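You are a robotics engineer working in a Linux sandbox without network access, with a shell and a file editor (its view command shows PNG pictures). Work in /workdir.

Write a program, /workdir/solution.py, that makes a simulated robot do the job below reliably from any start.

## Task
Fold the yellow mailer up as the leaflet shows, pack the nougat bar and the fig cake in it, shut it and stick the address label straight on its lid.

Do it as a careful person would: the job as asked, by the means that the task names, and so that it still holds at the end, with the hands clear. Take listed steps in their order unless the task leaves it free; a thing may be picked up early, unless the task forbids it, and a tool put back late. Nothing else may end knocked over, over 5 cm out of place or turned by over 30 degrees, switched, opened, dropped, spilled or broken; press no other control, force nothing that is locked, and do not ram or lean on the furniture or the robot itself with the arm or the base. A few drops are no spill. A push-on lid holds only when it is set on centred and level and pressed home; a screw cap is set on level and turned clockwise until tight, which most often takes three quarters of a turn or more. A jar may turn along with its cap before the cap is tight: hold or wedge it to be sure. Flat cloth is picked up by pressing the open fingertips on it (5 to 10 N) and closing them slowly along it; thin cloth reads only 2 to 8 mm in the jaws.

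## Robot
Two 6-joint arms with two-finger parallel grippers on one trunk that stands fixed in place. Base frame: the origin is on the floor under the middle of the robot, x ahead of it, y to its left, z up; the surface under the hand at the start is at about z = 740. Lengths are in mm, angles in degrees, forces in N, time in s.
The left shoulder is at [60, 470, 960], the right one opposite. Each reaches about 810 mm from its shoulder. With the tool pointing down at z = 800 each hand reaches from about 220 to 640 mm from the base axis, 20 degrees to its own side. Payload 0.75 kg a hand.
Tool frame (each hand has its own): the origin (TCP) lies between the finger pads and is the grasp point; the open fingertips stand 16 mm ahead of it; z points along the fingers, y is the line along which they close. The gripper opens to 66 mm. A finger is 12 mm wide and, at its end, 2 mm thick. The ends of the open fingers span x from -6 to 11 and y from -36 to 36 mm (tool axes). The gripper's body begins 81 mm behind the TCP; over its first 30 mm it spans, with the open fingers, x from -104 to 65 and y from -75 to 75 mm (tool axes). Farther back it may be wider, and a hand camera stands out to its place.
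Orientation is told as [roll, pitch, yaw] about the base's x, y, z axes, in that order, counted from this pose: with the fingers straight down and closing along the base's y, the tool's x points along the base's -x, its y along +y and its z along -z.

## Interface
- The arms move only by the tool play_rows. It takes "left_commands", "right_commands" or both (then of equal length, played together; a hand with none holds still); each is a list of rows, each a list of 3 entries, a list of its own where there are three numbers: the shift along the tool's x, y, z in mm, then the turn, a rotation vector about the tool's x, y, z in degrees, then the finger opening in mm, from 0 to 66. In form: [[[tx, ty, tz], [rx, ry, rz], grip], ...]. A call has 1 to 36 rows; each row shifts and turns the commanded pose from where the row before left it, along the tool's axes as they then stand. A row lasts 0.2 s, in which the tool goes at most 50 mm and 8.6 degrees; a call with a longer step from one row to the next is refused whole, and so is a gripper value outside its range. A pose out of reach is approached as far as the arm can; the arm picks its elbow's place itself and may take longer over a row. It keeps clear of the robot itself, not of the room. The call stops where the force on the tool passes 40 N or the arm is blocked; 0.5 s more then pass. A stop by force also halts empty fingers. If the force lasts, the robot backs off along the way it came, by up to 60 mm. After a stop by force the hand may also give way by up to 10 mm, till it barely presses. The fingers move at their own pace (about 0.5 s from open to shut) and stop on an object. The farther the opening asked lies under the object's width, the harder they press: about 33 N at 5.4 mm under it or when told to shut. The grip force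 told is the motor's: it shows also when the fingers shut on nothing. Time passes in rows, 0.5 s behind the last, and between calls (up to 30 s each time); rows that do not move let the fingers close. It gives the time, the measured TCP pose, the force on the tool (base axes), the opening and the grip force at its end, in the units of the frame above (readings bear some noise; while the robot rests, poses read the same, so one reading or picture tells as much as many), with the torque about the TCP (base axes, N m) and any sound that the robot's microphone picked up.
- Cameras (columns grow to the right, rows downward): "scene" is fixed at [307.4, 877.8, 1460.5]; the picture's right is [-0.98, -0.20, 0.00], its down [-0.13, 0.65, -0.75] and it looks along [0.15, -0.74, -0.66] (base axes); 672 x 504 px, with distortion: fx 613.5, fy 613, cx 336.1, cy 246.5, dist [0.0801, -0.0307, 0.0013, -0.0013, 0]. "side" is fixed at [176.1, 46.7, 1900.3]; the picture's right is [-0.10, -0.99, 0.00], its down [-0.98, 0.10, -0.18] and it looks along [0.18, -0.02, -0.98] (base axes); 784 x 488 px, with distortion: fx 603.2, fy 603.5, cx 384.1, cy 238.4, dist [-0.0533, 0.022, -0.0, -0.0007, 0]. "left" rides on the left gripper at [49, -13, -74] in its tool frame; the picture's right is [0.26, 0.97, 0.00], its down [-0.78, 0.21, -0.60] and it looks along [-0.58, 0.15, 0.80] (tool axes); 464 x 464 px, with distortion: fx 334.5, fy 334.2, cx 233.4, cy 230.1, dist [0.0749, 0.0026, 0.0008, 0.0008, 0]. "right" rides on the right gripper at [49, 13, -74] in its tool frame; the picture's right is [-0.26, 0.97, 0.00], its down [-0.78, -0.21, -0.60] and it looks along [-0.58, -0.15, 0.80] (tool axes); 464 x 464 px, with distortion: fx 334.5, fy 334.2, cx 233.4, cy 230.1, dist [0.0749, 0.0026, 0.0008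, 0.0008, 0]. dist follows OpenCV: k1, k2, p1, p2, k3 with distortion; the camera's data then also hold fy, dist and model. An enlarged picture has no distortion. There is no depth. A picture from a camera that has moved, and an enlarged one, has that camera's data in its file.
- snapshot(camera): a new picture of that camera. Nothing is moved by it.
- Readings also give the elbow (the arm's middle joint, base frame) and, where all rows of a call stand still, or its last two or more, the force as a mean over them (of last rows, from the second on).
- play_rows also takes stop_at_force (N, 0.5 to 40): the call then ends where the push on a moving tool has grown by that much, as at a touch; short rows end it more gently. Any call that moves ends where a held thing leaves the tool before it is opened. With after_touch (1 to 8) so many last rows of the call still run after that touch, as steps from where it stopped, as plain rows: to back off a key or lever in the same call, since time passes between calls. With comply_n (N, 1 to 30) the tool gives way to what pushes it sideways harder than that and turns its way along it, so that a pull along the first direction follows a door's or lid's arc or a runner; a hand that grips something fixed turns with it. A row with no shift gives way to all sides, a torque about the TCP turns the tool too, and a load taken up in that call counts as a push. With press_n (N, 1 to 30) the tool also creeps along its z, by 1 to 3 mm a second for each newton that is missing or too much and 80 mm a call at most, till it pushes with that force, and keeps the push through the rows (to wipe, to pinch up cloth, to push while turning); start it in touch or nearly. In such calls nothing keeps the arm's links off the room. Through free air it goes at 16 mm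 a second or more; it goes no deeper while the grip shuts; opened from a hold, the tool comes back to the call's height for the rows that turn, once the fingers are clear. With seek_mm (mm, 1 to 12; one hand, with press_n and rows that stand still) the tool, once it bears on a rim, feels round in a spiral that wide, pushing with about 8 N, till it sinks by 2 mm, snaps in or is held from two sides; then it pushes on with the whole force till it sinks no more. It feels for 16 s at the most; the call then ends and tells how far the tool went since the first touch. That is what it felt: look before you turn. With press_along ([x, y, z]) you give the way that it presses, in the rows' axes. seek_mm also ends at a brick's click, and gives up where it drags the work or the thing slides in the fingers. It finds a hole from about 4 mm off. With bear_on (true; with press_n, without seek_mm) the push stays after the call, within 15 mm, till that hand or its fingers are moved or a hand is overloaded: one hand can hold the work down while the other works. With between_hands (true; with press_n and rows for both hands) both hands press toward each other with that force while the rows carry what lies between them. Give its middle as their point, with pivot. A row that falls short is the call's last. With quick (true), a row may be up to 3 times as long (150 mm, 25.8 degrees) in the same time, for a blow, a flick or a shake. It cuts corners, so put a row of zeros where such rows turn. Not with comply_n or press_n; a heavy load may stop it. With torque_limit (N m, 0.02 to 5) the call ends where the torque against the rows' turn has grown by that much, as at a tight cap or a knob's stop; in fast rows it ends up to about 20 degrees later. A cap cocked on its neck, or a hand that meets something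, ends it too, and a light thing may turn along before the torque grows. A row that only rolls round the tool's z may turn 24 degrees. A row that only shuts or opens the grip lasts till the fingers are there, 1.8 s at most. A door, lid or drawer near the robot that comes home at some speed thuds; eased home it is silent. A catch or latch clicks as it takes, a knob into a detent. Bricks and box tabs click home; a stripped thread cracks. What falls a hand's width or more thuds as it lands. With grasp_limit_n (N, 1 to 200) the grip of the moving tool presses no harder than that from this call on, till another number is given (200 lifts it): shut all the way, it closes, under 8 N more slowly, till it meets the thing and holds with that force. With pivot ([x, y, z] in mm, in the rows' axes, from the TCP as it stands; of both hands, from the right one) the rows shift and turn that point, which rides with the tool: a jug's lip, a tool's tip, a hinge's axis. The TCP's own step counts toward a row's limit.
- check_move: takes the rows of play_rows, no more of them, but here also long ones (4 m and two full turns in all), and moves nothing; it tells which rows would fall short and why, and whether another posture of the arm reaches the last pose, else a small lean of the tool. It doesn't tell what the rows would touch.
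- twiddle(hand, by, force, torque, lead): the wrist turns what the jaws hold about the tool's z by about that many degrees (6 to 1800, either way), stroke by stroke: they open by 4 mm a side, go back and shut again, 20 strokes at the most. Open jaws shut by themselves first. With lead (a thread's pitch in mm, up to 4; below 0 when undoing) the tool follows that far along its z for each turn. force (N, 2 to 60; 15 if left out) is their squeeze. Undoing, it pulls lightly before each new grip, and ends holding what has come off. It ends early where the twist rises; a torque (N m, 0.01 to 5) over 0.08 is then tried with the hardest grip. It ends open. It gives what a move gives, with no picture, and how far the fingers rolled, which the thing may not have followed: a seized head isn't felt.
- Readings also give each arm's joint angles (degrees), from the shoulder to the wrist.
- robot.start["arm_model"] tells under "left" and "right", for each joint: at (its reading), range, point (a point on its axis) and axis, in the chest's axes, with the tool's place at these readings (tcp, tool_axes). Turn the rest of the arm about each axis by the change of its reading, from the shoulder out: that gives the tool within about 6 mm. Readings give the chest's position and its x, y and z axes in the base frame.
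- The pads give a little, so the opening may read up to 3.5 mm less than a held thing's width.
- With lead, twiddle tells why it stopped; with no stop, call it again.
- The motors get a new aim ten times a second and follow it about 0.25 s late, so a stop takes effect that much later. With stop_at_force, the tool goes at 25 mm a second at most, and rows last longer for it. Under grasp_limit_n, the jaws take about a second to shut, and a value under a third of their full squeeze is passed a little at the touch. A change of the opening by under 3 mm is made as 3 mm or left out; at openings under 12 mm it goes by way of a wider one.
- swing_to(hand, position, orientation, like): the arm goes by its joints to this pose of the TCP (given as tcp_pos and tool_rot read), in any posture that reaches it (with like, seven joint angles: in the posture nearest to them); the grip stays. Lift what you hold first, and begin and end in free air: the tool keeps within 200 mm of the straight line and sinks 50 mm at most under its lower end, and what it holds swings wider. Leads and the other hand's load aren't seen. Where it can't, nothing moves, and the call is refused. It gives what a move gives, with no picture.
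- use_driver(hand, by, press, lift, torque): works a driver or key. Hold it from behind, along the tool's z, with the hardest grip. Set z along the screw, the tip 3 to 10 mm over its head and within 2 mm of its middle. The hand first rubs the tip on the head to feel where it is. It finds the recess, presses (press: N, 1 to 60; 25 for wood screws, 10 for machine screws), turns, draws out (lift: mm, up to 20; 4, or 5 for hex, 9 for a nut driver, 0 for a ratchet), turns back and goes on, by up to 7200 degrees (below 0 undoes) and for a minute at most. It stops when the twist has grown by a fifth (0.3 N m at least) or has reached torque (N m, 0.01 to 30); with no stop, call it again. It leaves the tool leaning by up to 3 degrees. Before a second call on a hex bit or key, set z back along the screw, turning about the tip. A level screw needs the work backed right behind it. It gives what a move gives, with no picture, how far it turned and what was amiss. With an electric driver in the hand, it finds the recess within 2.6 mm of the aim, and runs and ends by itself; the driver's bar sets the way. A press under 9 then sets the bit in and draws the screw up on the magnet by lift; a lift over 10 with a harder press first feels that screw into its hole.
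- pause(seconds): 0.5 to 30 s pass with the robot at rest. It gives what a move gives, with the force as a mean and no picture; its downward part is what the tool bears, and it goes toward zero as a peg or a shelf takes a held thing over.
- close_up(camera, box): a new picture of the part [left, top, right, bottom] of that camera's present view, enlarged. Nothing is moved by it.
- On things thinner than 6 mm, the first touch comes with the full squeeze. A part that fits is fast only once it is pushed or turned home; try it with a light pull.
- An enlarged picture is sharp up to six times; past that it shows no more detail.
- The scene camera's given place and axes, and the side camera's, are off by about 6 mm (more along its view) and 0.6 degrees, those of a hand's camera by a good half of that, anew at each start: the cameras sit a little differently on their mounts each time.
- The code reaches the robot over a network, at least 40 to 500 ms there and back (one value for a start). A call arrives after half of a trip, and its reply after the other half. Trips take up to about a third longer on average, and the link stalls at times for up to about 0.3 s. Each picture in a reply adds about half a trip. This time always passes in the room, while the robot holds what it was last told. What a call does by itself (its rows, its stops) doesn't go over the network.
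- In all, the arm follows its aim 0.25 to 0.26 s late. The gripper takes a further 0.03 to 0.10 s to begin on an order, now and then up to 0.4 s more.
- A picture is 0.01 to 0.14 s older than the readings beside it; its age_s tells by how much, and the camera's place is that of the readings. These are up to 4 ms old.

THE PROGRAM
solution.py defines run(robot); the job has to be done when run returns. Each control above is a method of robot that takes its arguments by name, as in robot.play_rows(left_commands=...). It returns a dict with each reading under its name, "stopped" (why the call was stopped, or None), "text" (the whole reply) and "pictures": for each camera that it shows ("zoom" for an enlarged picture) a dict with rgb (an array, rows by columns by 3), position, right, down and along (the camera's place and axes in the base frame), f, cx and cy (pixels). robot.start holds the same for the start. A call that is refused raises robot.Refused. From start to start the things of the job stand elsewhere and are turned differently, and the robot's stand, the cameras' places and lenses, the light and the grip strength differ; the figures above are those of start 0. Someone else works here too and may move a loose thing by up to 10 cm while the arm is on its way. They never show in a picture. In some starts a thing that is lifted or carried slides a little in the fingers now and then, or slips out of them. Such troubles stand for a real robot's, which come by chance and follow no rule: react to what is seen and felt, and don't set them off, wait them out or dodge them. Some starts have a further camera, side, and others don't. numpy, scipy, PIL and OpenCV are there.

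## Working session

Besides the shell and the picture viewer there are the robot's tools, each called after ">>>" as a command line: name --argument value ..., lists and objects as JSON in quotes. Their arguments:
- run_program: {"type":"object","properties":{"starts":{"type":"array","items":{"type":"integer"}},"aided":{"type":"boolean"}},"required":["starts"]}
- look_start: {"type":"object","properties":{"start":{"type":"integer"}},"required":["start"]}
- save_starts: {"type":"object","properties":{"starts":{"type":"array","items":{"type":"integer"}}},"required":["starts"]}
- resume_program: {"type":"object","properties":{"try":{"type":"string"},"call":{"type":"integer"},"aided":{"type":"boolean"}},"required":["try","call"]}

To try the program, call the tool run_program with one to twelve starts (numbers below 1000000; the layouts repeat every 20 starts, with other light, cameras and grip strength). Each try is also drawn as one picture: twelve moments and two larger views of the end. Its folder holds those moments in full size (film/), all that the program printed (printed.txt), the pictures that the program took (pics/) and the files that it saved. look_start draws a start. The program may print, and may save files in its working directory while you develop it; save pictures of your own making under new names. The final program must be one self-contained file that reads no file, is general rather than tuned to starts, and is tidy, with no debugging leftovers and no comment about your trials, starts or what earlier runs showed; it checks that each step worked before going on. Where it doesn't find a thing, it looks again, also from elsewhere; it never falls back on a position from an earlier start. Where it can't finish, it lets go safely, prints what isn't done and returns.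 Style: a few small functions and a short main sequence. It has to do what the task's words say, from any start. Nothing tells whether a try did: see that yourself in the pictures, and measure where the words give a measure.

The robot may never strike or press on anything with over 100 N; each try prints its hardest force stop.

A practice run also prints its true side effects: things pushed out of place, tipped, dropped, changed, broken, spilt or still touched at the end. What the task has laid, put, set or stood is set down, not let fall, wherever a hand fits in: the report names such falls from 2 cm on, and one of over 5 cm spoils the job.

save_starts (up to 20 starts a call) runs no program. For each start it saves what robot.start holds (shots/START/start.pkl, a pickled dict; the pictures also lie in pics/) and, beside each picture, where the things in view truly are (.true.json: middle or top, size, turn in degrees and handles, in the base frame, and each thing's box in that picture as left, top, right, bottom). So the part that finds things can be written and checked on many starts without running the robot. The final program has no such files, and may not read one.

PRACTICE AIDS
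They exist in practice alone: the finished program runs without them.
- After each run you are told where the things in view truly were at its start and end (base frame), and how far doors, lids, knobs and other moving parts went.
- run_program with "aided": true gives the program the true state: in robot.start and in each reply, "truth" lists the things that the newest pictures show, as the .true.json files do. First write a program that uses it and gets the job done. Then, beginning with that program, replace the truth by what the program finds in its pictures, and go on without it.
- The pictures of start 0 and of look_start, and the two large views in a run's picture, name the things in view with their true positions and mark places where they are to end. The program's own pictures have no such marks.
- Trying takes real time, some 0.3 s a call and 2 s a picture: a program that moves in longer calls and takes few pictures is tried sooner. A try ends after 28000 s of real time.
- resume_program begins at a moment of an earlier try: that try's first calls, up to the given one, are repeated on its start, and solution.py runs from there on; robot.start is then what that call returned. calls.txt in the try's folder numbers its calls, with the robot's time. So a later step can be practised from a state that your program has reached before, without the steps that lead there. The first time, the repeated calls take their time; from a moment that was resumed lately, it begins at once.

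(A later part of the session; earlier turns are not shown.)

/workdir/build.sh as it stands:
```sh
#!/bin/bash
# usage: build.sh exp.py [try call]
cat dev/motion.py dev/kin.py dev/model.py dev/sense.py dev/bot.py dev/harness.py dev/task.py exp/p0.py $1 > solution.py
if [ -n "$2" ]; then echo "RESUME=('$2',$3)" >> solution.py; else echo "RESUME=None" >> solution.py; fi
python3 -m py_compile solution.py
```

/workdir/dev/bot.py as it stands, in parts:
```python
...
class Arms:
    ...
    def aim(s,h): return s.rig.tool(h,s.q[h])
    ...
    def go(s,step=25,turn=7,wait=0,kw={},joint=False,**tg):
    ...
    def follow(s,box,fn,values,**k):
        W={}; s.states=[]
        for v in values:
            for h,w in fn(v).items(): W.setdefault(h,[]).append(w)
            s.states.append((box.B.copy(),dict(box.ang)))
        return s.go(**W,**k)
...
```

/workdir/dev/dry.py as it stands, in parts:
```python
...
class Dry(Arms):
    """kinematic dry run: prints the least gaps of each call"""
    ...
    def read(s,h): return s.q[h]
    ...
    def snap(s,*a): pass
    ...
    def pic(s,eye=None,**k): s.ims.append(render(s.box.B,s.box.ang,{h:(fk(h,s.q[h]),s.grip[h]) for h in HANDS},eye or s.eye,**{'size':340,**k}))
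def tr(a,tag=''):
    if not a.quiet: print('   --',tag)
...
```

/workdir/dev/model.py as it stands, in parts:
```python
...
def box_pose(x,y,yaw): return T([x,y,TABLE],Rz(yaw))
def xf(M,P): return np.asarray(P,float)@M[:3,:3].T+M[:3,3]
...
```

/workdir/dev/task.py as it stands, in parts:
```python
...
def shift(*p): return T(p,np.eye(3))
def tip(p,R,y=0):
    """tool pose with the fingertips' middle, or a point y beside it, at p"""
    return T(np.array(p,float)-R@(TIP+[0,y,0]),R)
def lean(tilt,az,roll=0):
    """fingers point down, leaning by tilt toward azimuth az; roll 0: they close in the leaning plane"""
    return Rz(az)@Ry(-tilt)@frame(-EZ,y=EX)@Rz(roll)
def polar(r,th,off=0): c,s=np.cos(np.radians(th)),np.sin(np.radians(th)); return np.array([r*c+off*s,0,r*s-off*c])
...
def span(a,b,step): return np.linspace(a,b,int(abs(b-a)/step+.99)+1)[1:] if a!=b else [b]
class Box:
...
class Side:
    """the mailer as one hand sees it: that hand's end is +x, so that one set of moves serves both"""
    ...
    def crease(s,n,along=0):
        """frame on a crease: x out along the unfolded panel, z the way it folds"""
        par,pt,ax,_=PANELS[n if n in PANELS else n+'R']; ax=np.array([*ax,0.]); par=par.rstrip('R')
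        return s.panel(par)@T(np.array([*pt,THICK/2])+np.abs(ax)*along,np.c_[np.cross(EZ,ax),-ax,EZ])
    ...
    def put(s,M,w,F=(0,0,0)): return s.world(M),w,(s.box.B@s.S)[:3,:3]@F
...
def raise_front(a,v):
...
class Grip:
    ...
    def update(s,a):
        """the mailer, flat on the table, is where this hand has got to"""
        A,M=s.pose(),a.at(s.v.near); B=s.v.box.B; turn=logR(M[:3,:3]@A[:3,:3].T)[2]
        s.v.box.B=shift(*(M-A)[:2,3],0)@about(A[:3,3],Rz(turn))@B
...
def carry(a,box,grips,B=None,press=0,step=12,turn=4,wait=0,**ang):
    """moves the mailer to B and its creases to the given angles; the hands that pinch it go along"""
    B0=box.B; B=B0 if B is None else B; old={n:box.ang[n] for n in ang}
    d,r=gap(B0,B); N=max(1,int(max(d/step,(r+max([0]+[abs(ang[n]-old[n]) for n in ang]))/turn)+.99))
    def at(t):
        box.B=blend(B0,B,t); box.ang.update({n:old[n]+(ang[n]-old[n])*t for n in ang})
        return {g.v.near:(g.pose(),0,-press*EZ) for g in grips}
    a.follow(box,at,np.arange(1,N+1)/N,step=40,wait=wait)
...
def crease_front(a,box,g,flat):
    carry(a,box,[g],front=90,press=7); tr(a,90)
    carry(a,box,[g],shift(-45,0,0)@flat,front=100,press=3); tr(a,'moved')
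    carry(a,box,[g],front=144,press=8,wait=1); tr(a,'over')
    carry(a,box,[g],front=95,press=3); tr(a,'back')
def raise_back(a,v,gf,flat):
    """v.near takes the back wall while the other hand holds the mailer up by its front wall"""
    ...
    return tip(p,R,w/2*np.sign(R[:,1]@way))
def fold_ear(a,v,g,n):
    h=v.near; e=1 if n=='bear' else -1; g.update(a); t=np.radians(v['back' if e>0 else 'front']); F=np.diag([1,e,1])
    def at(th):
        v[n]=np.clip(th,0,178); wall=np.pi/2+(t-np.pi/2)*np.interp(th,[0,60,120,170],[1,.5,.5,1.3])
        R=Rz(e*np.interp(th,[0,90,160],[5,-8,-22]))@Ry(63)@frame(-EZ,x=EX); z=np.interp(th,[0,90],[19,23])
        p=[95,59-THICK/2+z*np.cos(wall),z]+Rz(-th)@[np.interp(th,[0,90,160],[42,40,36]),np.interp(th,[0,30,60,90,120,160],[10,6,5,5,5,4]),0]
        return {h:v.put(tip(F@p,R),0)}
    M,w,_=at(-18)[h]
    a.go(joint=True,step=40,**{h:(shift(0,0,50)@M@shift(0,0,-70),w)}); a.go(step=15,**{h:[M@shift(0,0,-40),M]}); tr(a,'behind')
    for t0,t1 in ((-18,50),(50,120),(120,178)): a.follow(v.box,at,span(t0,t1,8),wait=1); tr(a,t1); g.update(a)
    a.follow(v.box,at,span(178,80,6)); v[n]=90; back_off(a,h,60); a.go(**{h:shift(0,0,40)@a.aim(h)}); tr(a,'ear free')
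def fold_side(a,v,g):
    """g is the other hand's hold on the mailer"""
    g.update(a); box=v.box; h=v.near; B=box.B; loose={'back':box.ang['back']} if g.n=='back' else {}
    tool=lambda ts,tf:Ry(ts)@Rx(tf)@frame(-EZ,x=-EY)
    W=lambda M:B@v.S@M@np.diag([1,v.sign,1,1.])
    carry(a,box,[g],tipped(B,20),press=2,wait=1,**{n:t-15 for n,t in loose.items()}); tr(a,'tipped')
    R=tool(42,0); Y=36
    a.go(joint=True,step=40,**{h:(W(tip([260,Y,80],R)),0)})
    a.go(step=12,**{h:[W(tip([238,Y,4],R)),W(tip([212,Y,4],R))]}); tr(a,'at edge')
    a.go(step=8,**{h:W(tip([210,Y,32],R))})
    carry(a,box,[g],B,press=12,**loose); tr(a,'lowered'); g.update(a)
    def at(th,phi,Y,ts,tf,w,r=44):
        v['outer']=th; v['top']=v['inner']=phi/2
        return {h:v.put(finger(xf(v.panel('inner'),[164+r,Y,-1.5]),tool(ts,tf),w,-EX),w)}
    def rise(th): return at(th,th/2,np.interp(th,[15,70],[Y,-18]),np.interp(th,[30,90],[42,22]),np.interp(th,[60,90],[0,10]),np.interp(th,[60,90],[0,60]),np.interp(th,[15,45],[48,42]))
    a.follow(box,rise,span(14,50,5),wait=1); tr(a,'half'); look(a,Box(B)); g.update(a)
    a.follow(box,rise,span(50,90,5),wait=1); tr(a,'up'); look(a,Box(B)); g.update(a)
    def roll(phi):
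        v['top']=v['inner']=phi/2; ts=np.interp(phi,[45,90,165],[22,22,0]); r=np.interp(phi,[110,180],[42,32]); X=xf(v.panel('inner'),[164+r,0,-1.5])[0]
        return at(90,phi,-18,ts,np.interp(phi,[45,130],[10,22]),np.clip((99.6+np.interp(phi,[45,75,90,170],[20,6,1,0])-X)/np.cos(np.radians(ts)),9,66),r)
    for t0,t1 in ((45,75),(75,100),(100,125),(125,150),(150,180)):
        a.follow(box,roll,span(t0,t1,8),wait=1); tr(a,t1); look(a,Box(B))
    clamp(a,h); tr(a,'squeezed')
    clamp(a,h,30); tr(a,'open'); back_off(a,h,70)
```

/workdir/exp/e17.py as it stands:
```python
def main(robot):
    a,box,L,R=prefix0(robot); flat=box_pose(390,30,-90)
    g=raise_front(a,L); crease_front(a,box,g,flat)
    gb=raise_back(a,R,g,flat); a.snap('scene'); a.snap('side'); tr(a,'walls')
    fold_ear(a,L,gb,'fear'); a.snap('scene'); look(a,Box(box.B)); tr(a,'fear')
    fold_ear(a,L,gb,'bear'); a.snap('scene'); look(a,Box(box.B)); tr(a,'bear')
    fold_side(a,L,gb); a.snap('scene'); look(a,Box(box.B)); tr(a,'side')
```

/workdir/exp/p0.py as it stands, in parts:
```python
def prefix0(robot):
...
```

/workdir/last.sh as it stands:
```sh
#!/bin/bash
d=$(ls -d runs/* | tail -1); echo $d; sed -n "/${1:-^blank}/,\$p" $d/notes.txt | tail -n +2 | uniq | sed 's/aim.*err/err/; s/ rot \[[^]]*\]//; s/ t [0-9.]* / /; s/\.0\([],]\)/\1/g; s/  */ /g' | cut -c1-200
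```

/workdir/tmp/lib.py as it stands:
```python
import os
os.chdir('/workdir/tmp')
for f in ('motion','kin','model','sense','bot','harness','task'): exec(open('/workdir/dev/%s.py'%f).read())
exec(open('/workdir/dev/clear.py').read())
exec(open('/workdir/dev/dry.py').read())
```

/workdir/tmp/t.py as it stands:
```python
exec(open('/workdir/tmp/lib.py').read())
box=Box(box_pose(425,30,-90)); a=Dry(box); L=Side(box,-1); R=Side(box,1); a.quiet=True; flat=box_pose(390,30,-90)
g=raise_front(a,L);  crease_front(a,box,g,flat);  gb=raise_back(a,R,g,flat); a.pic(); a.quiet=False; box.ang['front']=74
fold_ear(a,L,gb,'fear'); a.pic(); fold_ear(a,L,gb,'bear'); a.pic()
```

View /workdir/start0/pics/000_scene.png

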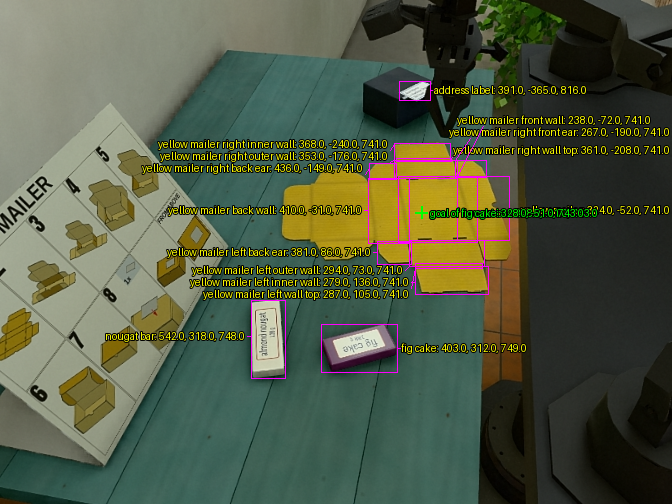

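```bash
cd /workdir && sed -i 's/np.interp(th,\[0,90,160\],\[5,-8,-22\]))@Ry(63)/np.interp(th,[0,90,160],[5,-6,-18]))@Ry(60)/' dev/task.py && python3 tmp/t.py && ./build.sh exp/e17.py 032_start11 90
```

```text
#33 n12 L[ 13  20 133  90  56 -149] z94 
#34 n8 L[ 23  39 125 108  54 -162] z9 L:fearL/finger+1:3
   -- behind
#35 n9 L[ 20  43 109  91  55 -148] z9 L:fearL/finger+1:-1
   -- 50
#36 n9 L[ 24  49  95  80  59 -137] z12 L:fearL/finger+1:-1 L:fearL/finger-1:1 L:wingL/rail:3
   -- 120
#37 n8 L[ 28  48  95  78  61 -138] z13 L:fearL/finger-1:-1 L:wingL/rail:-1 L:bearL/rail:0 L:front/finger-1:0
   -- 178
#38 n17 L[ 21  46 102  86  56 -142] z13 L:front/finger-1:4 L:fearL/finger-1:0 L:bearL/rail:0 L:wingL/rail:-1 L:fearL/finger+1:-1
#39 n3 L[ 14  40 106  79  60 -141] z23 
#40 n2 L[ 14  34 107  77  62 -135] z63 
   -- ear free
#41 n3 L[  7  45  80  66  71 -121] z87 
#42 n8 L[ 14  57  75  72  64 -126] z9 
   -- behind
#43 n9 L[ 17  49  95  85  56 -138] z9 L:bearL/finger-1:-1
   -- 50
#44 n9 L[ 25  46 101 103  46 -142] z12 L:bearL/finger-1:-1 L:bearL/finger+1:0
   -- 120
#45 n8 L[ 28  48  96 109  40 -140] z13 L:bearL/finger+1:-1 L:wingL/finger+1:-1 L:back/finger+1:-1 L:lid/finger+1:-1
   -- 178
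#46 n17 L[ 21  47 100  92  52 -140] z13 L:back/finger+1:-1 L:lid/finger+1:0 L:bearL/finger+1:-1 L:wingL/finger+1:-1 L:bearL/finger-1:0
#47 n3 L[ 14  40 106  87  55 -140] z23 
#48 n2 L[ 14  34 107  83  56 -134] z63 
   -- ear free
```

>>> resume_program --try "032_start11" --call 90 --aided true

```text
start 11: the program ran to its end; ended at 279 s after 44 calls; force stops 0; side effects: sweets box back is still touched; picture: runs/034_start11/film.png
truly, at the start (base frame, mm): yellow mailer middle [333.0, -6.0, 741.0], turned -96.0 degrees; nougat bar middle [501.0, 412.0, 748.0], turned 69.0 degrees; yellow mailer inside top [337.0, -7.0, 743.0], turned -96.0 degrees; fig cake middle [291.0, 330.0, 749.0], turned 147.0 degrees; address label middle [477.0, -396.0, 816.0], turned -68.0 degrees; yellow mailer left inner wall middle [353.0, 186.0, 741.0], turned to 0.0 degrees (shut 90.0, open 0.0); yellow mailer left wall top middle [349.0, 154.0, 741.0], turned to 0.0 degrees (shut 90.0, open 0.0); yellow mailer left outer wall middle [346.0, 121.0, 741.0], turned to -0.0 degrees (shut 90.0, open 0.0); yellow mailer left back ear middle [432.0, 105.0, 741.0], turned to 0.0 degrees (shut 90.0, open 0.0); yellow mailer right outer wall middle [319.0, -134.0, 741.0], turned to -0.0 degrees (shut 90.0, open 0.0); yellow mailer right wall top middle [316.0, -166.0, 741.0], turned to 0.0 degrees (shut 90.0, open 0.0); yellow mailer right back ear middle [407.0, -136.0, 741.0], turned to 0.0 degrees (shut 90.0, open 0.0); yellow mailer left front ear middle [258.0, 123.0, 741.0], turned to -0.0 degrees (shut 90.0, open 0.0); yellow mailer right inner wall middle [313.0, -198.0, 741.0], turned to 0.0 degrees (shut 90.0, open 0.0); yellow mailer right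 front ear middle [233.0, -118.0, 741.0], turned to -0.0 degrees (shut 90.0, open 0.0); yellow mailer back wall middle [421.0, -16.0, 741.0], turned to -0.0 degrees (shut 90.0, open 0.0)
truly, at the end (base frame, mm): yellow mailer middle [433.0, 35.0, 742.0], turned -86.0 degrees; nougat bar middle [501.0, 412.0, 748.0], turned 69.0 degrees; yellow mailer inside top [437.0, 35.0, 743.0], turned -86.0 degrees; fig cake middle [291.0, 330.0, 749.0], turned 147.0 degrees; address label middle [477.0, -396.0, 816.0], turned -68.0 degrees; yellow mailer right back ear middle [503.0, -81.0, 770.0], turned to 0.1 degrees (shut 90.0, open 0.0); yellow mailer left inner wall middle [425.0, 148.0, 813.0], turned to 63.2 degrees (shut 90.0, open 0.0); yellow mailer left front ear middle [381.0, 128.0, 777.0], turned to 86.6 degrees (shut 90.0, open 0.0); yellow mailer left wall top middle [423.0, 170.0, 791.0], turned to 25.1 degrees (shut 90.0, open 0.0); yellow mailer right lid wing middle [508.0, -69.0, 859.0], turned to 0.9 degrees (shut 90.0, open 0.0); yellow mailer right outer wall middle [443.0, -93.0, 742.0], turned to 0.3 degrees (shut 90.0, open 0.0); yellow mailer left outer wall middle [425.0, 151.0, 765.0], turned to 51.8 degrees (shut 90.0, open 0.0); yellow mailer back wall middle [494.0, 39.0, 771.0], turned to 86.1 degrees (shut 90.0, open 0.0); yellow mailer left lid wing middle [492.0, 148.0, 859.0], turned to -0.6 degrees (shut 90.0, open 0.0); yellow mailer right wall top middle [445.0, -126.0, 742.0], turned to 0.0 degrees (shut 90.0, open 0.0); yellow mailer left back ear middle [461.0, 132.0, 771.0], turned to 89.8 degrees (shut 90.0, open 0.0)
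truly, parts that move: yellow mailer left inner wall turns from 90 (shut) to 0 (open) degrees: 0 at the start, 0 to 107.3 on the way, 63.2 at the end; yellow mailer left wall top turns from 90 (shut) to 0 (open) degrees: 0 at the start, 0 to 53 on the way, 25.1 at the end; yellow mailer left outer wall turns from 90 (shut) to 0 (open) degrees: -0 at the start, -0 to 91.7 on the way, 51.8 at the end; yellow mailer left back ear turns from 90 (shut) to 0 (open) degrees: 0 at the start, 0 to 169.4 on the way, 89.8 at the end; yellow mailer right outer wall turns from 90 (shut) to 0 (open) degrees: -0 at the start, -0 to 0.7 on the way, 0.3 at the end; yellow mailer right wall top turns from 90 (shut) to 0 (open) degrees: 0 at the start, 0 to 0 on the way, 0 at the end; yellow mailer right back ear turns from 90 (shut) to 0 (open) degrees: 0 at the start, 0 to 0.1 on the way, 0.1 at the end; yellow mailer left front ear turns from 90 (shut) to 0 (open) degrees: -0 at the start, -1.2 to 167.9 on the way, 86.6 at the end
```

```bash
cd /workdir && ./last.sh '^walls'; ls runs/034_start11/pics/*.png
```

```text
runs/034_start11
 r # 90 err [-3.4 2.6 -1.2] F [-10.6 -2.7 16.8] w 2.0
behind # 92 ([447, 34, 742], -90, 0) back=89 outerR=1 wingR=1 fearL=-1 
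 l # 92 err [ 2.4 -0.5 -0.3] F [-4.3 2.6 6.2] w 0.0
50 # 93 ([447, 34, 742], -90, 0) back=89 outerR=1 wingR=1 fearL=51 
 l # 93 err [ 1.6 -0.8 -0.3] F [-8.5 3.1 6.7] w 0.0
120 # 94 ([447, 34, 742], -90, 0) front=71 back=89 outerR=1 wingR=1 fearL=116 
 l # 94 err [ 1.7 0.3 -0.8] F [-8.2 5. 5.5] w 0.0
178 # 95 ([446, 34, 742], -89, 0) front=66 back=89 outerR=1 wingR=1 fearL=168 
 l # 95 err [ 3.4 0.1 -0.6] F [10.4 -3.6 -8.1] w 0.0
ear free # 98 ([446, 34, 742], -89, 0) back=89 outerR=1 wingR=1 fearL=88 
 l # 98 err [ 0.6 -0.3 1.2] F [ 8.4 -3.5 -7. ] w 0.0
look moved [ 0.1 -0.6 0. ] [0. 0. 1.]
fear # 100 ([446, 34, 742], -89, 0) back=89 outerR=1 wingR=1 fearL=88 
 l # 100 err [ 0.6 -0.3 1.2] F [ 8.4 -3.5 -7. ] w 0.0
behind # 102 ([446, 34, 742], -89, 0) back=89 outerR=1 wingR=1 
 l # 102 err [ 2.1 -1.5 -1.1] F [-10.2 4. 6.9] w 0.0
50 # 103 ([445, 33, 742], -89, 0) back=89 outerR=1 wingR=1 bearL=41 fearL=88 
 l # 103 err [ 2.8 0.4 -2.8] F [ 9.5 -0.1 -8.6] w 0.0
120 # 104 ([445, 33, 742], -89, 0) back=89 outerR=1 wingR=1 bearL=119 fearL=88 
 l # 104 err [ 0.8 0.8 -2.3] F [ 3.7 -0.5 -6.4] w 0.0
178 # 105 ([449, 35, 742], -91, 0) back=88 outerR=1 wingR=1 bearL=169 fearL=88 
 l # 105 err [-0.3 -1. -3. ] F [-11.2 6.6 5.2] w 0.0
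ear free # 108 ([448, 34, 742], -91, 0) back=88 outerR=1 wingR=1 bearL=90 fearL=88 
 l # 108 err [ 0.4 -0.6 -0.3] F [ 9.1 -3.1 -6.9] w 0.0
look moved [-0.5 0.1 0. ] [ 0. 0. -0.8]
bear # 110 ([448, 34, 742], -91, 0) back=88 outerR=1 wingR=1 bearL=90 fearL=88 
 l # 110 err [ 0.4 -0.6 -0.3] F [ 9.1 -3.1 -6.9] w 0.0
tipped # 111 ([443, 33, 759], -90, 16) back=77 wingR=1 bearL=90 
 r # 111 err [ 0. -0.1 -6.2] F [12.7 5.3 -6. ] w 2.0
at edge # 113 ([444, 32, 759], -90, 17) back=76 wingR=1 bearL=90 
 l # 113 err [ 3.9 3. -2.1] F [-8.8 7.3 5.6] w 0.0
lowered # 115 ([441, 29, 742], -89, 0) back=86 wingR=1 outerL=10 topL=9 innerL=9 bearL=90 
 r # 115 err [-2.2 -2.8 -0.6] F [-15.6 -13. 22.8] w 2.0
half # 116 ([438, 27, 742], -85, 0) back=85 wingR=1 outerL=51 topL=13 innerL=10 bearL=90 
 l # 116 err [4.3 0.2 0.8] F [ 0.9 1.7 -4.9] w 0.0
look moved [ 6.6 -9.9 0. ] [0. 0. 5.3]
up # 118 ([438, 27, 741], -85, 0) back=85 wingR=1 outerL=90 topL=24 innerL=14 bearL=92 fearL=93 
 l # 118 err [ 4.4 -1. 2.1] F [-6.1 6.8 5.2] w 59.8
look moved [ 6.6 -9.9 0. ] [0. 0. 5.3]
75 # 120 ([438, 27, 741], -85, 0) back=85 wingR=1 outerL=91 topL=53 innerL=14 bearL=94 fearL=100 
 l # 120 err [ 4.4 -0.2 1.8] F [ 3.9 -0.2 5.8] w 57.1
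look moved [ 6.6 -9.9 0. ] [0. 0. 5.3]
100 # 122 ([438, 27, 741], -85, 0) back=85 wingR=1 outerL=91 topL=43 innerL=53 bearL=101 fearL=99 
 l # 122 err [ 4.2 -0.9 3.7] F [-6.8 9. 6.4] w 51.0
look moved [ 6.6 -9.9 0. ] [0. 0. 5.3]
125 # 124 ([438, 27, 741], -85, 0) back=85 wingR=1 outerL=92 topL=27 innerL=85 bearL=110 fearL=96 
 l # 124 err [ 4.9 -5.2 10.3] F [-6.7 7.5 10.6] w 42.8
look moved [ 6.6 -9.9 0. ] [0. 0. 5.3]
150 # 126 ([438, 27, 741], -85, 0) back=85 wingR=1 outerL=91 topL=16 innerL=103 bearL=105 fearL=93 
 l # 126 err [ 4.6 -10. 17.6] F [-11.3 11.1 17.7] w 36.4
look moved [ 6.6 -9.9 0. ] [0. 0. 5.3]
180 # 128 ([438, 27, 741], -85, 0) back=85 wingR=1 outerL=90 topL=15 innerL=106 bearL=90 fearL=89 
 l # 128 err [ 4.2 -16.6 21.3] F [ 2.8 -12.3 9.6] w 35.7
look moved [ 6.6 -9.9 0. ] [0. 0. 5.3]
squeezed # 130 ([438, 28, 741], -86, 0) back=85 wingR=1 outerL=90 topL=14 innerL=107 bearL=90 fearL=89 
 l # 130 err [ 4.4 -15.9 21.3] F [ 2.8 -11.3 9.3] w 35.4
open # 131 ([438, 28, 741], -86, 0) back=85 wingR=1 outerL=90 topL=15 innerL=107 bearL=90 fearL=89 
 l # 131 err [ 4.6 -15.3 21.3] F [ 2.8 -11.8 10.3] w 35.4
look moved [ -3.3 -13.1 0. ] [ 0. -0. 3.8]
side # 134 ([433, 35, 742], -86, 0) back=86 wingR=1 outerL=52 topL=25 innerL=63 bearL=90 fearL=87 
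 l # 134 err [-0.2 -1.2 -1.4] F [ 7. -8.9 -3.8] w 30.6
runs/034_start11/pics/124_side.png
runs/034_start11/pics/135_scene.png
runs/034_start11/pics/136_side.png
runs/034_start11/pics/146_scene.png
runs/034_start11/pics/147_side.png
runs/034_start11/pics/155_side.png
runs/034_start11/pics/157_side.png
runs/034_start11/pics/159_side.png
runs/034_start11/pics/161_side.png
runs/034_start11/pics/163_side.png
runs/034_start11/pics/165_side.png
runs/034_start11/pics/168_side.png
runs/034_start11/pics/173_scene.png
runs/034_start11/pics/174_side.png
```

View /workdir/runs/034_start11/film.png

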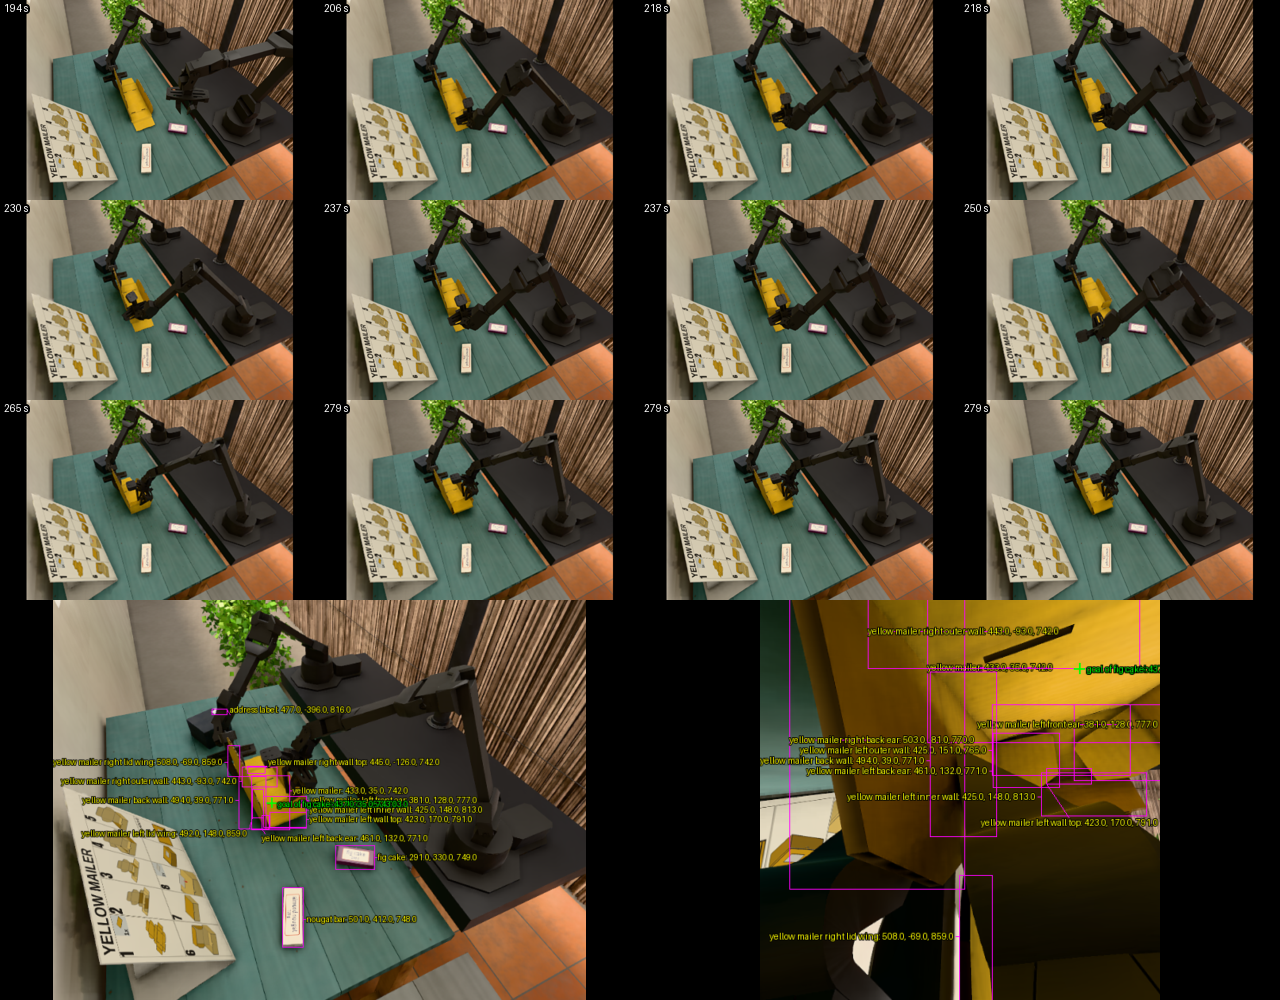

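```bash
cd /workdir
python3 - <<'P'
s=open('dev/task.py').read()
s=s.replace("def fold_ear(a,v,g,n):",'''def press_front(a,v,g):
    h=v.near; g.update(a); H=v.crease('front',25); R=lean(20,90,90)
    def at(th):
        v['front']=th; return {h:v.put(tip(xf(H,polar(46,th,np.interp(th,[70,120,170],[9,6,3]))),R),0)}
    M,w,_=at(55)[h]
    a.go(joint=True,step=40,**{h:(shift(0,0,60)@M,w)}); a.go(step=15,**{h:M}); tr(a,'behind')
    a.follow(v.box,at,span(55,182,8),wait=1); tr(a,'flat')
    a.follow(v.box,at,span(182,70,6)); v['front']=90; a.go(**{h:shift(0,0,60)@a.aim(h)}); tr(a,'front free')
def fold_ear(a,v,g,n):''')
s=s.replace("carry(a,box,[g],B,press=12,**loose); tr(a,'lowered')","carry(a,box,[g],B,press=12,**{n:96 for n in loose}); tr(a,'lowered')")
s=s.replace("""        v['outer']=th; v['top']=v['inner']=phi/2
""","""        v['outer']=th; bend(phi)
""")
s=s.replace("""    def at(th,phi,Y,ts,tf,w,r=44):""","""    def bend(phi): v['top']=np.interp(phi,[0,28,104],[0,14,90]); v['inner']=phi-v['top']
    def at(th,phi,Y,ts,tf,w,r=44):""")
s=s.replace("v['top']=v['inner']=phi/2; ts=","bend(phi); ts=")
open('dev/task.py','w').write(s)
P
cat > exp/e17.py <<'E'
def main(robot):
    a,box,L,R=prefix0(robot); flat=box_pose(390,30,-90)
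    g=raise_front(a,L); crease_front(a,box,g,flat)
    gb=raise_back(a,R,g,flat); a.snap('scene'); a.snap('side'); tr(a,'walls')
    press_front(a,L,gb); a.snap('right'); tr(a,'front')
    fold_ear(a,L,gb,'fear'); a.snap('right'); tr(a,'fear')
    fold_ear(a,L,gb,'bear'); a.snap('right'); tr(a,'bear')
    fold_side(a,L,gb); a.snap('scene'); a.snap('right'); tr(a,'side')
E
sed -i "s/look(a,Box(B))/a.snap(v.far); tr(a)/g" dev/task.py
cat > tmp/t.py <<'E'
exec(open('/workdir/tmp/lib.py').read())
box=Box(box_pose(425,30,-90)); a=Dry(box); L=Side(box,-1); R=Side(box,1); a.quiet=True; flat=box_pose(390,30,-90)
g=raise_front(a,L);  crease_front(a,box,g,flat);  gb=raise_back(a,R,g,flat); a.pic(); a.quiet=False; box.ang['front']=74
press_front(a,L,gb)
E
python3 tmp/t.py
```

```text
#33 n10 L[ 61  32  87 -22  53 -106] z92 
#34 n4 L[ 61  39  89 -25  46 -102] z32 PLATE 37 L:front/finger+1:-1
   -- behind
#35 n16 L[ 54  49  74 -22  46 -112] z0 L:front/finger+1:-1 L:base/finger+1:-1
   -- flat
#36 n19 L[ 60  39  87 -24  47 -104] z5 L:base/finger+1:2 L:front/finger+1:-1
#37 n3 L[ 60  32  85 -22  54 -108] z59 
   -- front free
```

```bash
cd /workdir && ./build.sh exp/e17.py 032_start11 90
```

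```text
(no output)
```

>>> resume_program --try "032_start11" --call 90 --aided true

```text
start 11: the program ran to its end; ended at 286 s after 46 calls; force stops 0; side effects: sweets box back is still touched; sweets box left inner is still touched; picture: runs/035_start11/film.png
truly, at the start (base frame, mm): yellow mailer middle [333.0, -6.0, 741.0], turned -96.0 degrees; nougat bar middle [501.0, 412.0, 748.0], turned 69.0 degrees; yellow mailer inside top [337.0, -7.0, 743.0], turned -96.0 degrees; fig cake middle [291.0, 330.0, 749.0], turned 147.0 degrees; address label middle [477.0, -396.0, 816.0], turned -68.0 degrees; yellow mailer left inner wall middle [353.0, 186.0, 741.0], turned to 0.0 degrees (shut 90.0, open 0.0); yellow mailer left wall top middle [349.0, 154.0, 741.0], turned to 0.0 degrees (shut 90.0, open 0.0); yellow mailer left outer wall middle [346.0, 121.0, 741.0], turned to -0.0 degrees (shut 90.0, open 0.0); yellow mailer left back ear middle [432.0, 105.0, 741.0], turned to 0.0 degrees (shut 90.0, open 0.0); yellow mailer right outer wall middle [319.0, -134.0, 741.0], turned to -0.0 degrees (shut 90.0, open 0.0); yellow mailer right wall top middle [316.0, -166.0, 741.0], turned to 0.0 degrees (shut 90.0, open 0.0); yellow mailer right back ear middle [407.0, -136.0, 741.0], turned to 0.0 degrees (shut 90.0, open 0.0); yellow mailer left front ear middle [258.0, 123.0, 741.0], turned to -0.0 degrees (shut 90.0, open 0.0); yellow mailer right inner wall middle [313.0, -198.0, 741.0], turned to 0.0 degrees (shut 90.0, open 0.0); yellow mailer right front ear middle [233.0, -118.0, 741.0], turned to -0.0 degrees (shut 90.0, open 0.0); yellow mailer back wall middle [421.0, -16.0, 741.0], turned to -0.0 degrees (shut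 90.0, open 0.0)
truly, at the end (base frame, mm): yellow mailer middle [445.0, 33.0, 742.0], turned -88.0 degrees; nougat bar middle [501.0, 412.0, 748.0], turned 69.0 degrees; yellow mailer inside top [449.0, 33.0, 743.0], turned -88.0 degrees; fig cake middle [291.0, 330.0, 749.0], turned 147.0 degrees; address label middle [477.0, -396.0, 816.0], turned -68.0 degrees; yellow mailer right back ear middle [507.0, -86.0, 770.0], turned to 1.5 degrees (shut 90.0, open 0.0); yellow mailer left inner wall middle [441.0, 126.0, 813.0], turned to 79.4 degrees (shut 90.0, open 0.0); yellow mailer left wall top middle [440.0, 153.0, 800.0], turned to 14.0 degrees (shut 90.0, open 0.0); yellow mailer left front ear middle [400.0, 129.0, 776.0], turned to 82.4 degrees (shut 90.0, open 0.0); yellow mailer left outer wall middle [440.0, 142.0, 770.0], turned to 68.3 degrees (shut 90.0, open 0.0); yellow mailer right outer wall middle [450.0, -95.0, 742.0], turned to 0.1 degrees (shut 90.0, open 0.0); yellow mailer right lid wing middle [504.0, -74.0, 859.0], turned to 1.5 degrees (shut 90.0, open 0.0); yellow mailer left lid wing middle [496.0, 144.0, 860.0], turned to -1.4 degrees (shut 90.0, open 0.0); yellow mailer left back ear middle [473.0, 129.0, 769.0], turned to 89.4 degrees (shut 90.0, open 0.0); yellow mailer back wall middle [503.0, 35.0, 772.0], turned to 92.3 degrees (shut 90.0, open 0.0); yellow mailer right wall top middle [452.0, -128.0, 742.0], turned to 0.0 degrees (shut 90.0, open 0.0)
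truly, parts that move: yellow mailer left inner wall turns from 90 (shut) to 0 (open) degrees: 0 at the start, -0.1 to 114.5 on the way, 79.4 at the end; yellow mailer left wall top turns from 90 (shut) to 0 (open) degrees: 0 at the start, -0.2 to 26.4 on the way, 14 at the end; yellow mailer left outer wall turns from 90 (shut) to 0 (open) degrees: -0 at the start, -0 to 89.9 on the way, 68.3 at the end; yellow mailer left back ear turns from 90 (shut) to 0 (open) degrees: 0 at the start, -0.5 to 168.5 on the way, 89.4 at the end; yellow mailer right outer wall turns from 90 (shut) to 0 (open) degrees: -0 at the start, -0 to 0.7 on the way, 0.1 at the end; yellow mailer right wall top turns from 90 (shut) to 0 (open) degrees: 0 at the start, 0 to 0 on the way, 0 at the end; yellow mailer right back ear turns from 90 (shut) to 0 (open) degrees: 0 at the start, 0 to 1.5 on the way, 1.5 at the end; yellow mailer left front ear turns from 90 (shut) to 0 (open) degrees: -0 at the start, -13.8 to 128.6 on the way, 82.4 at the end
STOP 136 stopped in row 3 (left hand): the held thing left the tool; the commanded pose is now the measured one []
FAIL stopped
```

```bash
cd /workdir && ./last.sh '^walls'; ls runs/035_start11/pics/*.png
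```

```text
runs/035_start11
 r # 90 err [-3.4 2.6 -1.2] F [-10.6 -2.7 16.8] w 2.0
behind # 92 ([447, 34, 742], -90, 0) front=73 back=89 outerR=1 fearR=-1 wingR=1 fearL=-1 
 l # 92 err [ 1.3 1.5 -1.8] F [ 0.7 -2. 3.9] w 0.0
flat # 93 ([459, 33, 741], -94, 0) front=145 back=90 fearR=-14 wingR=1 fearL=-14 
 l # 93 err [ -1.4 -17.9 24.1] F [-15.3 5.8 24.1] w 0.0
front free # 95 ([455, 31, 742], -92, 0) front=80 back=89 fearR=-6 wingR=1 fearL=-6 
 l # 95 err [ 0.7 0.5 -2.9] F [ 0.5 -0.3 -6. ] w 0.0
front # 96 ([455, 31, 742], -92, 0) front=80 back=89 fearR=-6 wingR=1 fearL=-6 
 l # 96 err [ 0.7 0.5 -2.9] F [ 0.5 -0.3 -6. ] w 0.0
behind # 98 ([455, 31, 742], -91, 0) back=89 wingR=1 fearL=-2 
 l # 98 err [ 2.4 -1.8 0.3] F [-6.4 3.6 5.7] w 0.0
50 # 99 ([455, 31, 742], -91, 0) back=89 wingR=1 fearL=53 
 l # 99 err [ 1.2 -1.7 -1.4] F [-8.6 2.8 4.4] w 0.0
120 # 100 ([454, 31, 742], -91, 0) front=78 back=89 wingR=1 fearL=116 
 l # 100 err [ 1.4 -0.1 -1.5] F [-8.3 6.3 6.2] w 0.0
178 # 101 ([449, 27, 742], -88, 0) front=76 back=89 wingR=1 fearL=129 
 l # 101 err [13.2 11. -3.4] F [12.2 6.4 -7.7] w 0.0
ear free # 104 ([452, 28, 742], -90, 0) back=89 wingR=1 fearL=72 wingL=-2 
 l # 104 err [ 0.4 0.3 -0.7] F [ 9.1 -2.8 -6.4] w 0.0
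fear # 105 ([452, 28, 742], -90, 0) back=89 wingR=1 fearL=72 wingL=-2 
 l # 105 err [ 0.4 0.3 -0.7] F [ 9.1 -2.8 -6.4] w 0.0
behind # 107 ([452, 29, 742], -90, 0) back=89 wingR=1 wingL=-2 
 l # 107 err [ 0. -2.4 -1.6] F [-11.2 4.4 5.5] w 0.0
50 # 108 ([451, 28, 742], -89, 0) back=89 wingR=1 bearL=43 fearL=72 wingL=-2 
 l # 108 err [ 1.3 0.4 -3.1] F [11.1 -2.2 -2.5] w 0.0
120 # 109 ([451, 28, 742], -89, 0) back=89 wingR=1 bearL=119 fearL=72 wingL=-2 
 l # 109 err [-0.2 0.6 -2.6] F [ 2.9 1.1 -6.2] w 0.0
178 # 110 ([455, 30, 742], -91, 0) back=89 wingR=1 bearL=168 fearL=72 wingL=-2 
 l # 110 err [-1.9 -2. -3.1] F [-11.1 5.7 5. ] w 0.0
ear free # 113 ([454, 30, 742], -91, 0) back=89 wingR=1 bearL=89 fearL=72 wingL=-2 
 l # 113 err [-0. -1.7 -1.4] F [ 8. -3.2 -7.8] w 0.0
bear # 114 ([454, 30, 742], -91, 0) back=89 wingR=1 bearL=89 fearL=72 wingL=-2 
 l # 114 err [-0. -1.7 -1.4] F [ 8. -3.2 -7.8] w 0.0
tipped # 115 ([447, 29, 759], -91, 17) back=76 wingR=1 bearL=89 fearL=72 wingL=-2 
 r # 115 err [-1. -0.7 -6.2] F [12.8 5.9 -6.4] w 2.0
at edge # 117 ([448, 27, 760], -91, 18) back=76 fearR=-6 wingR=1 
 l # 117 err [ 3.5 2.3 -1.8] F [-8.1 6.8 4.8] w 0.0
lowered # 119 ([448, 27, 742], -89, 0) back=92 wingR=1 outerL=9 topL=12 innerL=11 bearL=89 
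 r # 119 err [ 0.6 -0.2 -1.2] F [-14.3 -12.4 21.6] w 2.4
half # 120 ([446, 26, 741], -86, 0) back=92 wingR=1 outerL=52 topL=10 innerL=9 bearL=89 fearL=74 wingL=-2 
 l # 120 err [3.4 0.8 0.1] F [ 1.7 2.4 -5.7] w 0.0
 # 121 ([446, 26, 742], -86, 0) back=92 wingR=1 outerL=52 topL=10 innerL=9 bearL=89 fearL=74 wingL=-2 
 l # 121 err [3.4 0.8 0.1] F [ 1.7 2.4 -5.7] w 0.0
up # 122 ([446, 26, 741], -86, 0) back=92 wingR=2 outerL=89 topL=18 innerL=24 bearL=90 fearL=89 wingL=-4 
 l # 122 err [ 4.7 -0.1 3.3] F [-4.6 6.2 5.5] w 59.8
 # 123 ([446, 26, 741], -86, 0) back=92 wingR=2 outerL=89 topL=18 innerL=24 bearL=90 fearL=89 wingL=-4 
 l # 123 err [ 4.7 -0.1 3.3] F [-4.6 6.2 5.5] w 59.8
75 # 124 ([446, 26, 741], -86, 0) back=92 wingR=2 outerL=89 topL=19 innerL=56 bearL=90 fearL=90 wingL=-3 
 l # 124 err [4.2 0.5 2.5] F [4.2 0. 5.6] w 56.8
 # 125 ([446, 26, 741], -86, 0) back=92 wingR=2 outerL=89 topL=19 innerL=56 bearL=90 fearL=90 wingL=-3 
 l # 125 err [4.2 0.5 2.5] F [4.2 0. 5.6] w 56.8
100 # 126 ([446, 26, 741], -86, 0) back=92 wingR=2 outerL=90 topL=19 innerL=85 bearL=90 fearL=91 wingL=-3 
 l # 126 err [ 3.2 -1.3 3. ] F [-7.1 9.2 4.1] w 53.7
 # 127 ([446, 26, 741], -86, 0) back=92 wingR=2 outerL=90 topL=19 innerL=85 bearL=90 fearL=91 wingL=-3 
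 l # 127 err [ 3.2 -1.3 3. ] F [-7.1 9.2 4.1] w 53.7
125 # 128 ([446, 26, 741], -86, 0) back=92 wingR=2 outerL=89 topL=18 innerL=109 bearL=90 fearL=89 wingL=-3 
 l # 128 err [ 1.7 -2.6 3.1] F [-6.1 7.6 5.7] w 44.2
 # 129 ([446, 26, 741], -86, 0) back=92 wingR=2 outerL=89 topL=18 innerL=109 bearL=90 fearL=89 wingL=-3 
 l # 129 err [ 1.7 -2.6 3.1] F [-6.1 7.6 5.7] w 44.2
150 # 130 ([446, 27, 741], -86, 0) back=92 bearR=1 wingR=2 outerL=90 topL=21 innerL=114 bearL=90 fearL=89 wingL=-3 
 l # 130 err [ 1.6 -8. 8. ] F [-7.2 5.5 8.5] w 35.0
 # 131 ([446, 27, 741], -86, 0) back=92 bearR=1 wingR=2 outerL=90 topL=21 innerL=114 bearL=90 fearL=89 wingL=-3 
 l # 131 err [ 1.6 -8. 8. ] F [-7.2 5.5 8.5] w 35.0
180 # 132 ([445, 31, 741], -87, 0) back=92 bearR=2 wingR=2 outerL=90 topL=24 innerL=114 bearL=90 fearL=89 wingL=-3 
 l # 132 err [ 1.5 -11. 9. ] F [ 8.3 -14.6 -3.9] w 33.0
 # 133 ([445, 31, 741], -87, 0) back=92 bearR=2 wingR=2 outerL=90 topL=24 innerL=114 bearL=90 fearL=89 wingL=-3 
 l # 133 err [ 1.5 -11. 9. ] F [ 8.3 -14.6 -3.9] w 33.0
squeezed # 134 ([446, 32, 741], -88, 0) back=92 bearR=2 wingR=2 outerL=90 topL=26 innerL=114 bearL=90 fearL=89 wingL=-3 
 l # 134 err [ 2.3 -9.3 9. ] F [ 8.1 -14. -3.8] w 30.9
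open # 135 ([446, 32, 741], -88, 0) back=92 bearR=2 wingR=2 outerL=89 topL=26 innerL=113 bearL=90 fearL=89 wingL=-3 
 l # 135 err [ 2.3 -9.2 10.2] F [ 4.7 -8.7 -3.3] w 31.6
FAIL stopped
runs/035_start11/pics/124_side.png
runs/035_start11/pics/131_right.png
runs/035_start11/pics/142_right.png
runs/035_start11/pics/152_right.png
runs/035_start11/pics/160_right.png
runs/035_start11/pics/162_right.png
runs/035_start11/pics/165_right.png
runs/035_start11/pics/167_right.png
runs/035_start11/pics/169_right.png
runs/035_start11/pics/171_right.png
runs/035_start11/pics/173_right.png
```

```bash
cd /workdir && cat > tmp/sheet.py <<'E'
import sys,cv2,numpy as np,glob
d=sorted(glob.glob('/workdir/runs/*'))[-1] if sys.argv[1]=='-' else '/workdir/runs/'+sys.argv[1]
fs=[f for f in sorted(glob.glob(d+'/pics/*.png')) if any(k in f.split('/')[-1] for k in sys.argv[2].split(','))]
cols=int(sys.argv[3]); S=int(sys.argv[4]); lo=int(sys.argv[5]) if len(sys.argv)>5 else 0; hi=int(sys.argv[6]) if len(sys.argv)>6 else 999
ims=[]
for f in fs[lo:hi]:
    im=cv2.imread(f); im=cv2.resize(im,(S,int(S*im.shape[0]/im.shape[1])),interpolation=cv2.INTER_AREA); im=(255*(im/255.)**.7).astype(np.uint8)
    cv2.putText(im,f.split('/')[-1][:-4],(3,12),0,.45,(255,255,255),1); ims.append(im)
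H=max(i.shape[0] for i in ims); ims=[np.pad(i,((0,H-i.shape[0]),(0,0),(0,0))) for i in ims]; ims+=[ims[0]*0]*(-len(ims)%cols)
cv2.imwrite('/workdir/tmp/a.png',np.vstack([np.hstack(ims[i:i+cols]) for i in range(0,len(ims),cols)]))
E
python3 tmp/sheet.py - right 4 320 2
```

```text
(no output)
```

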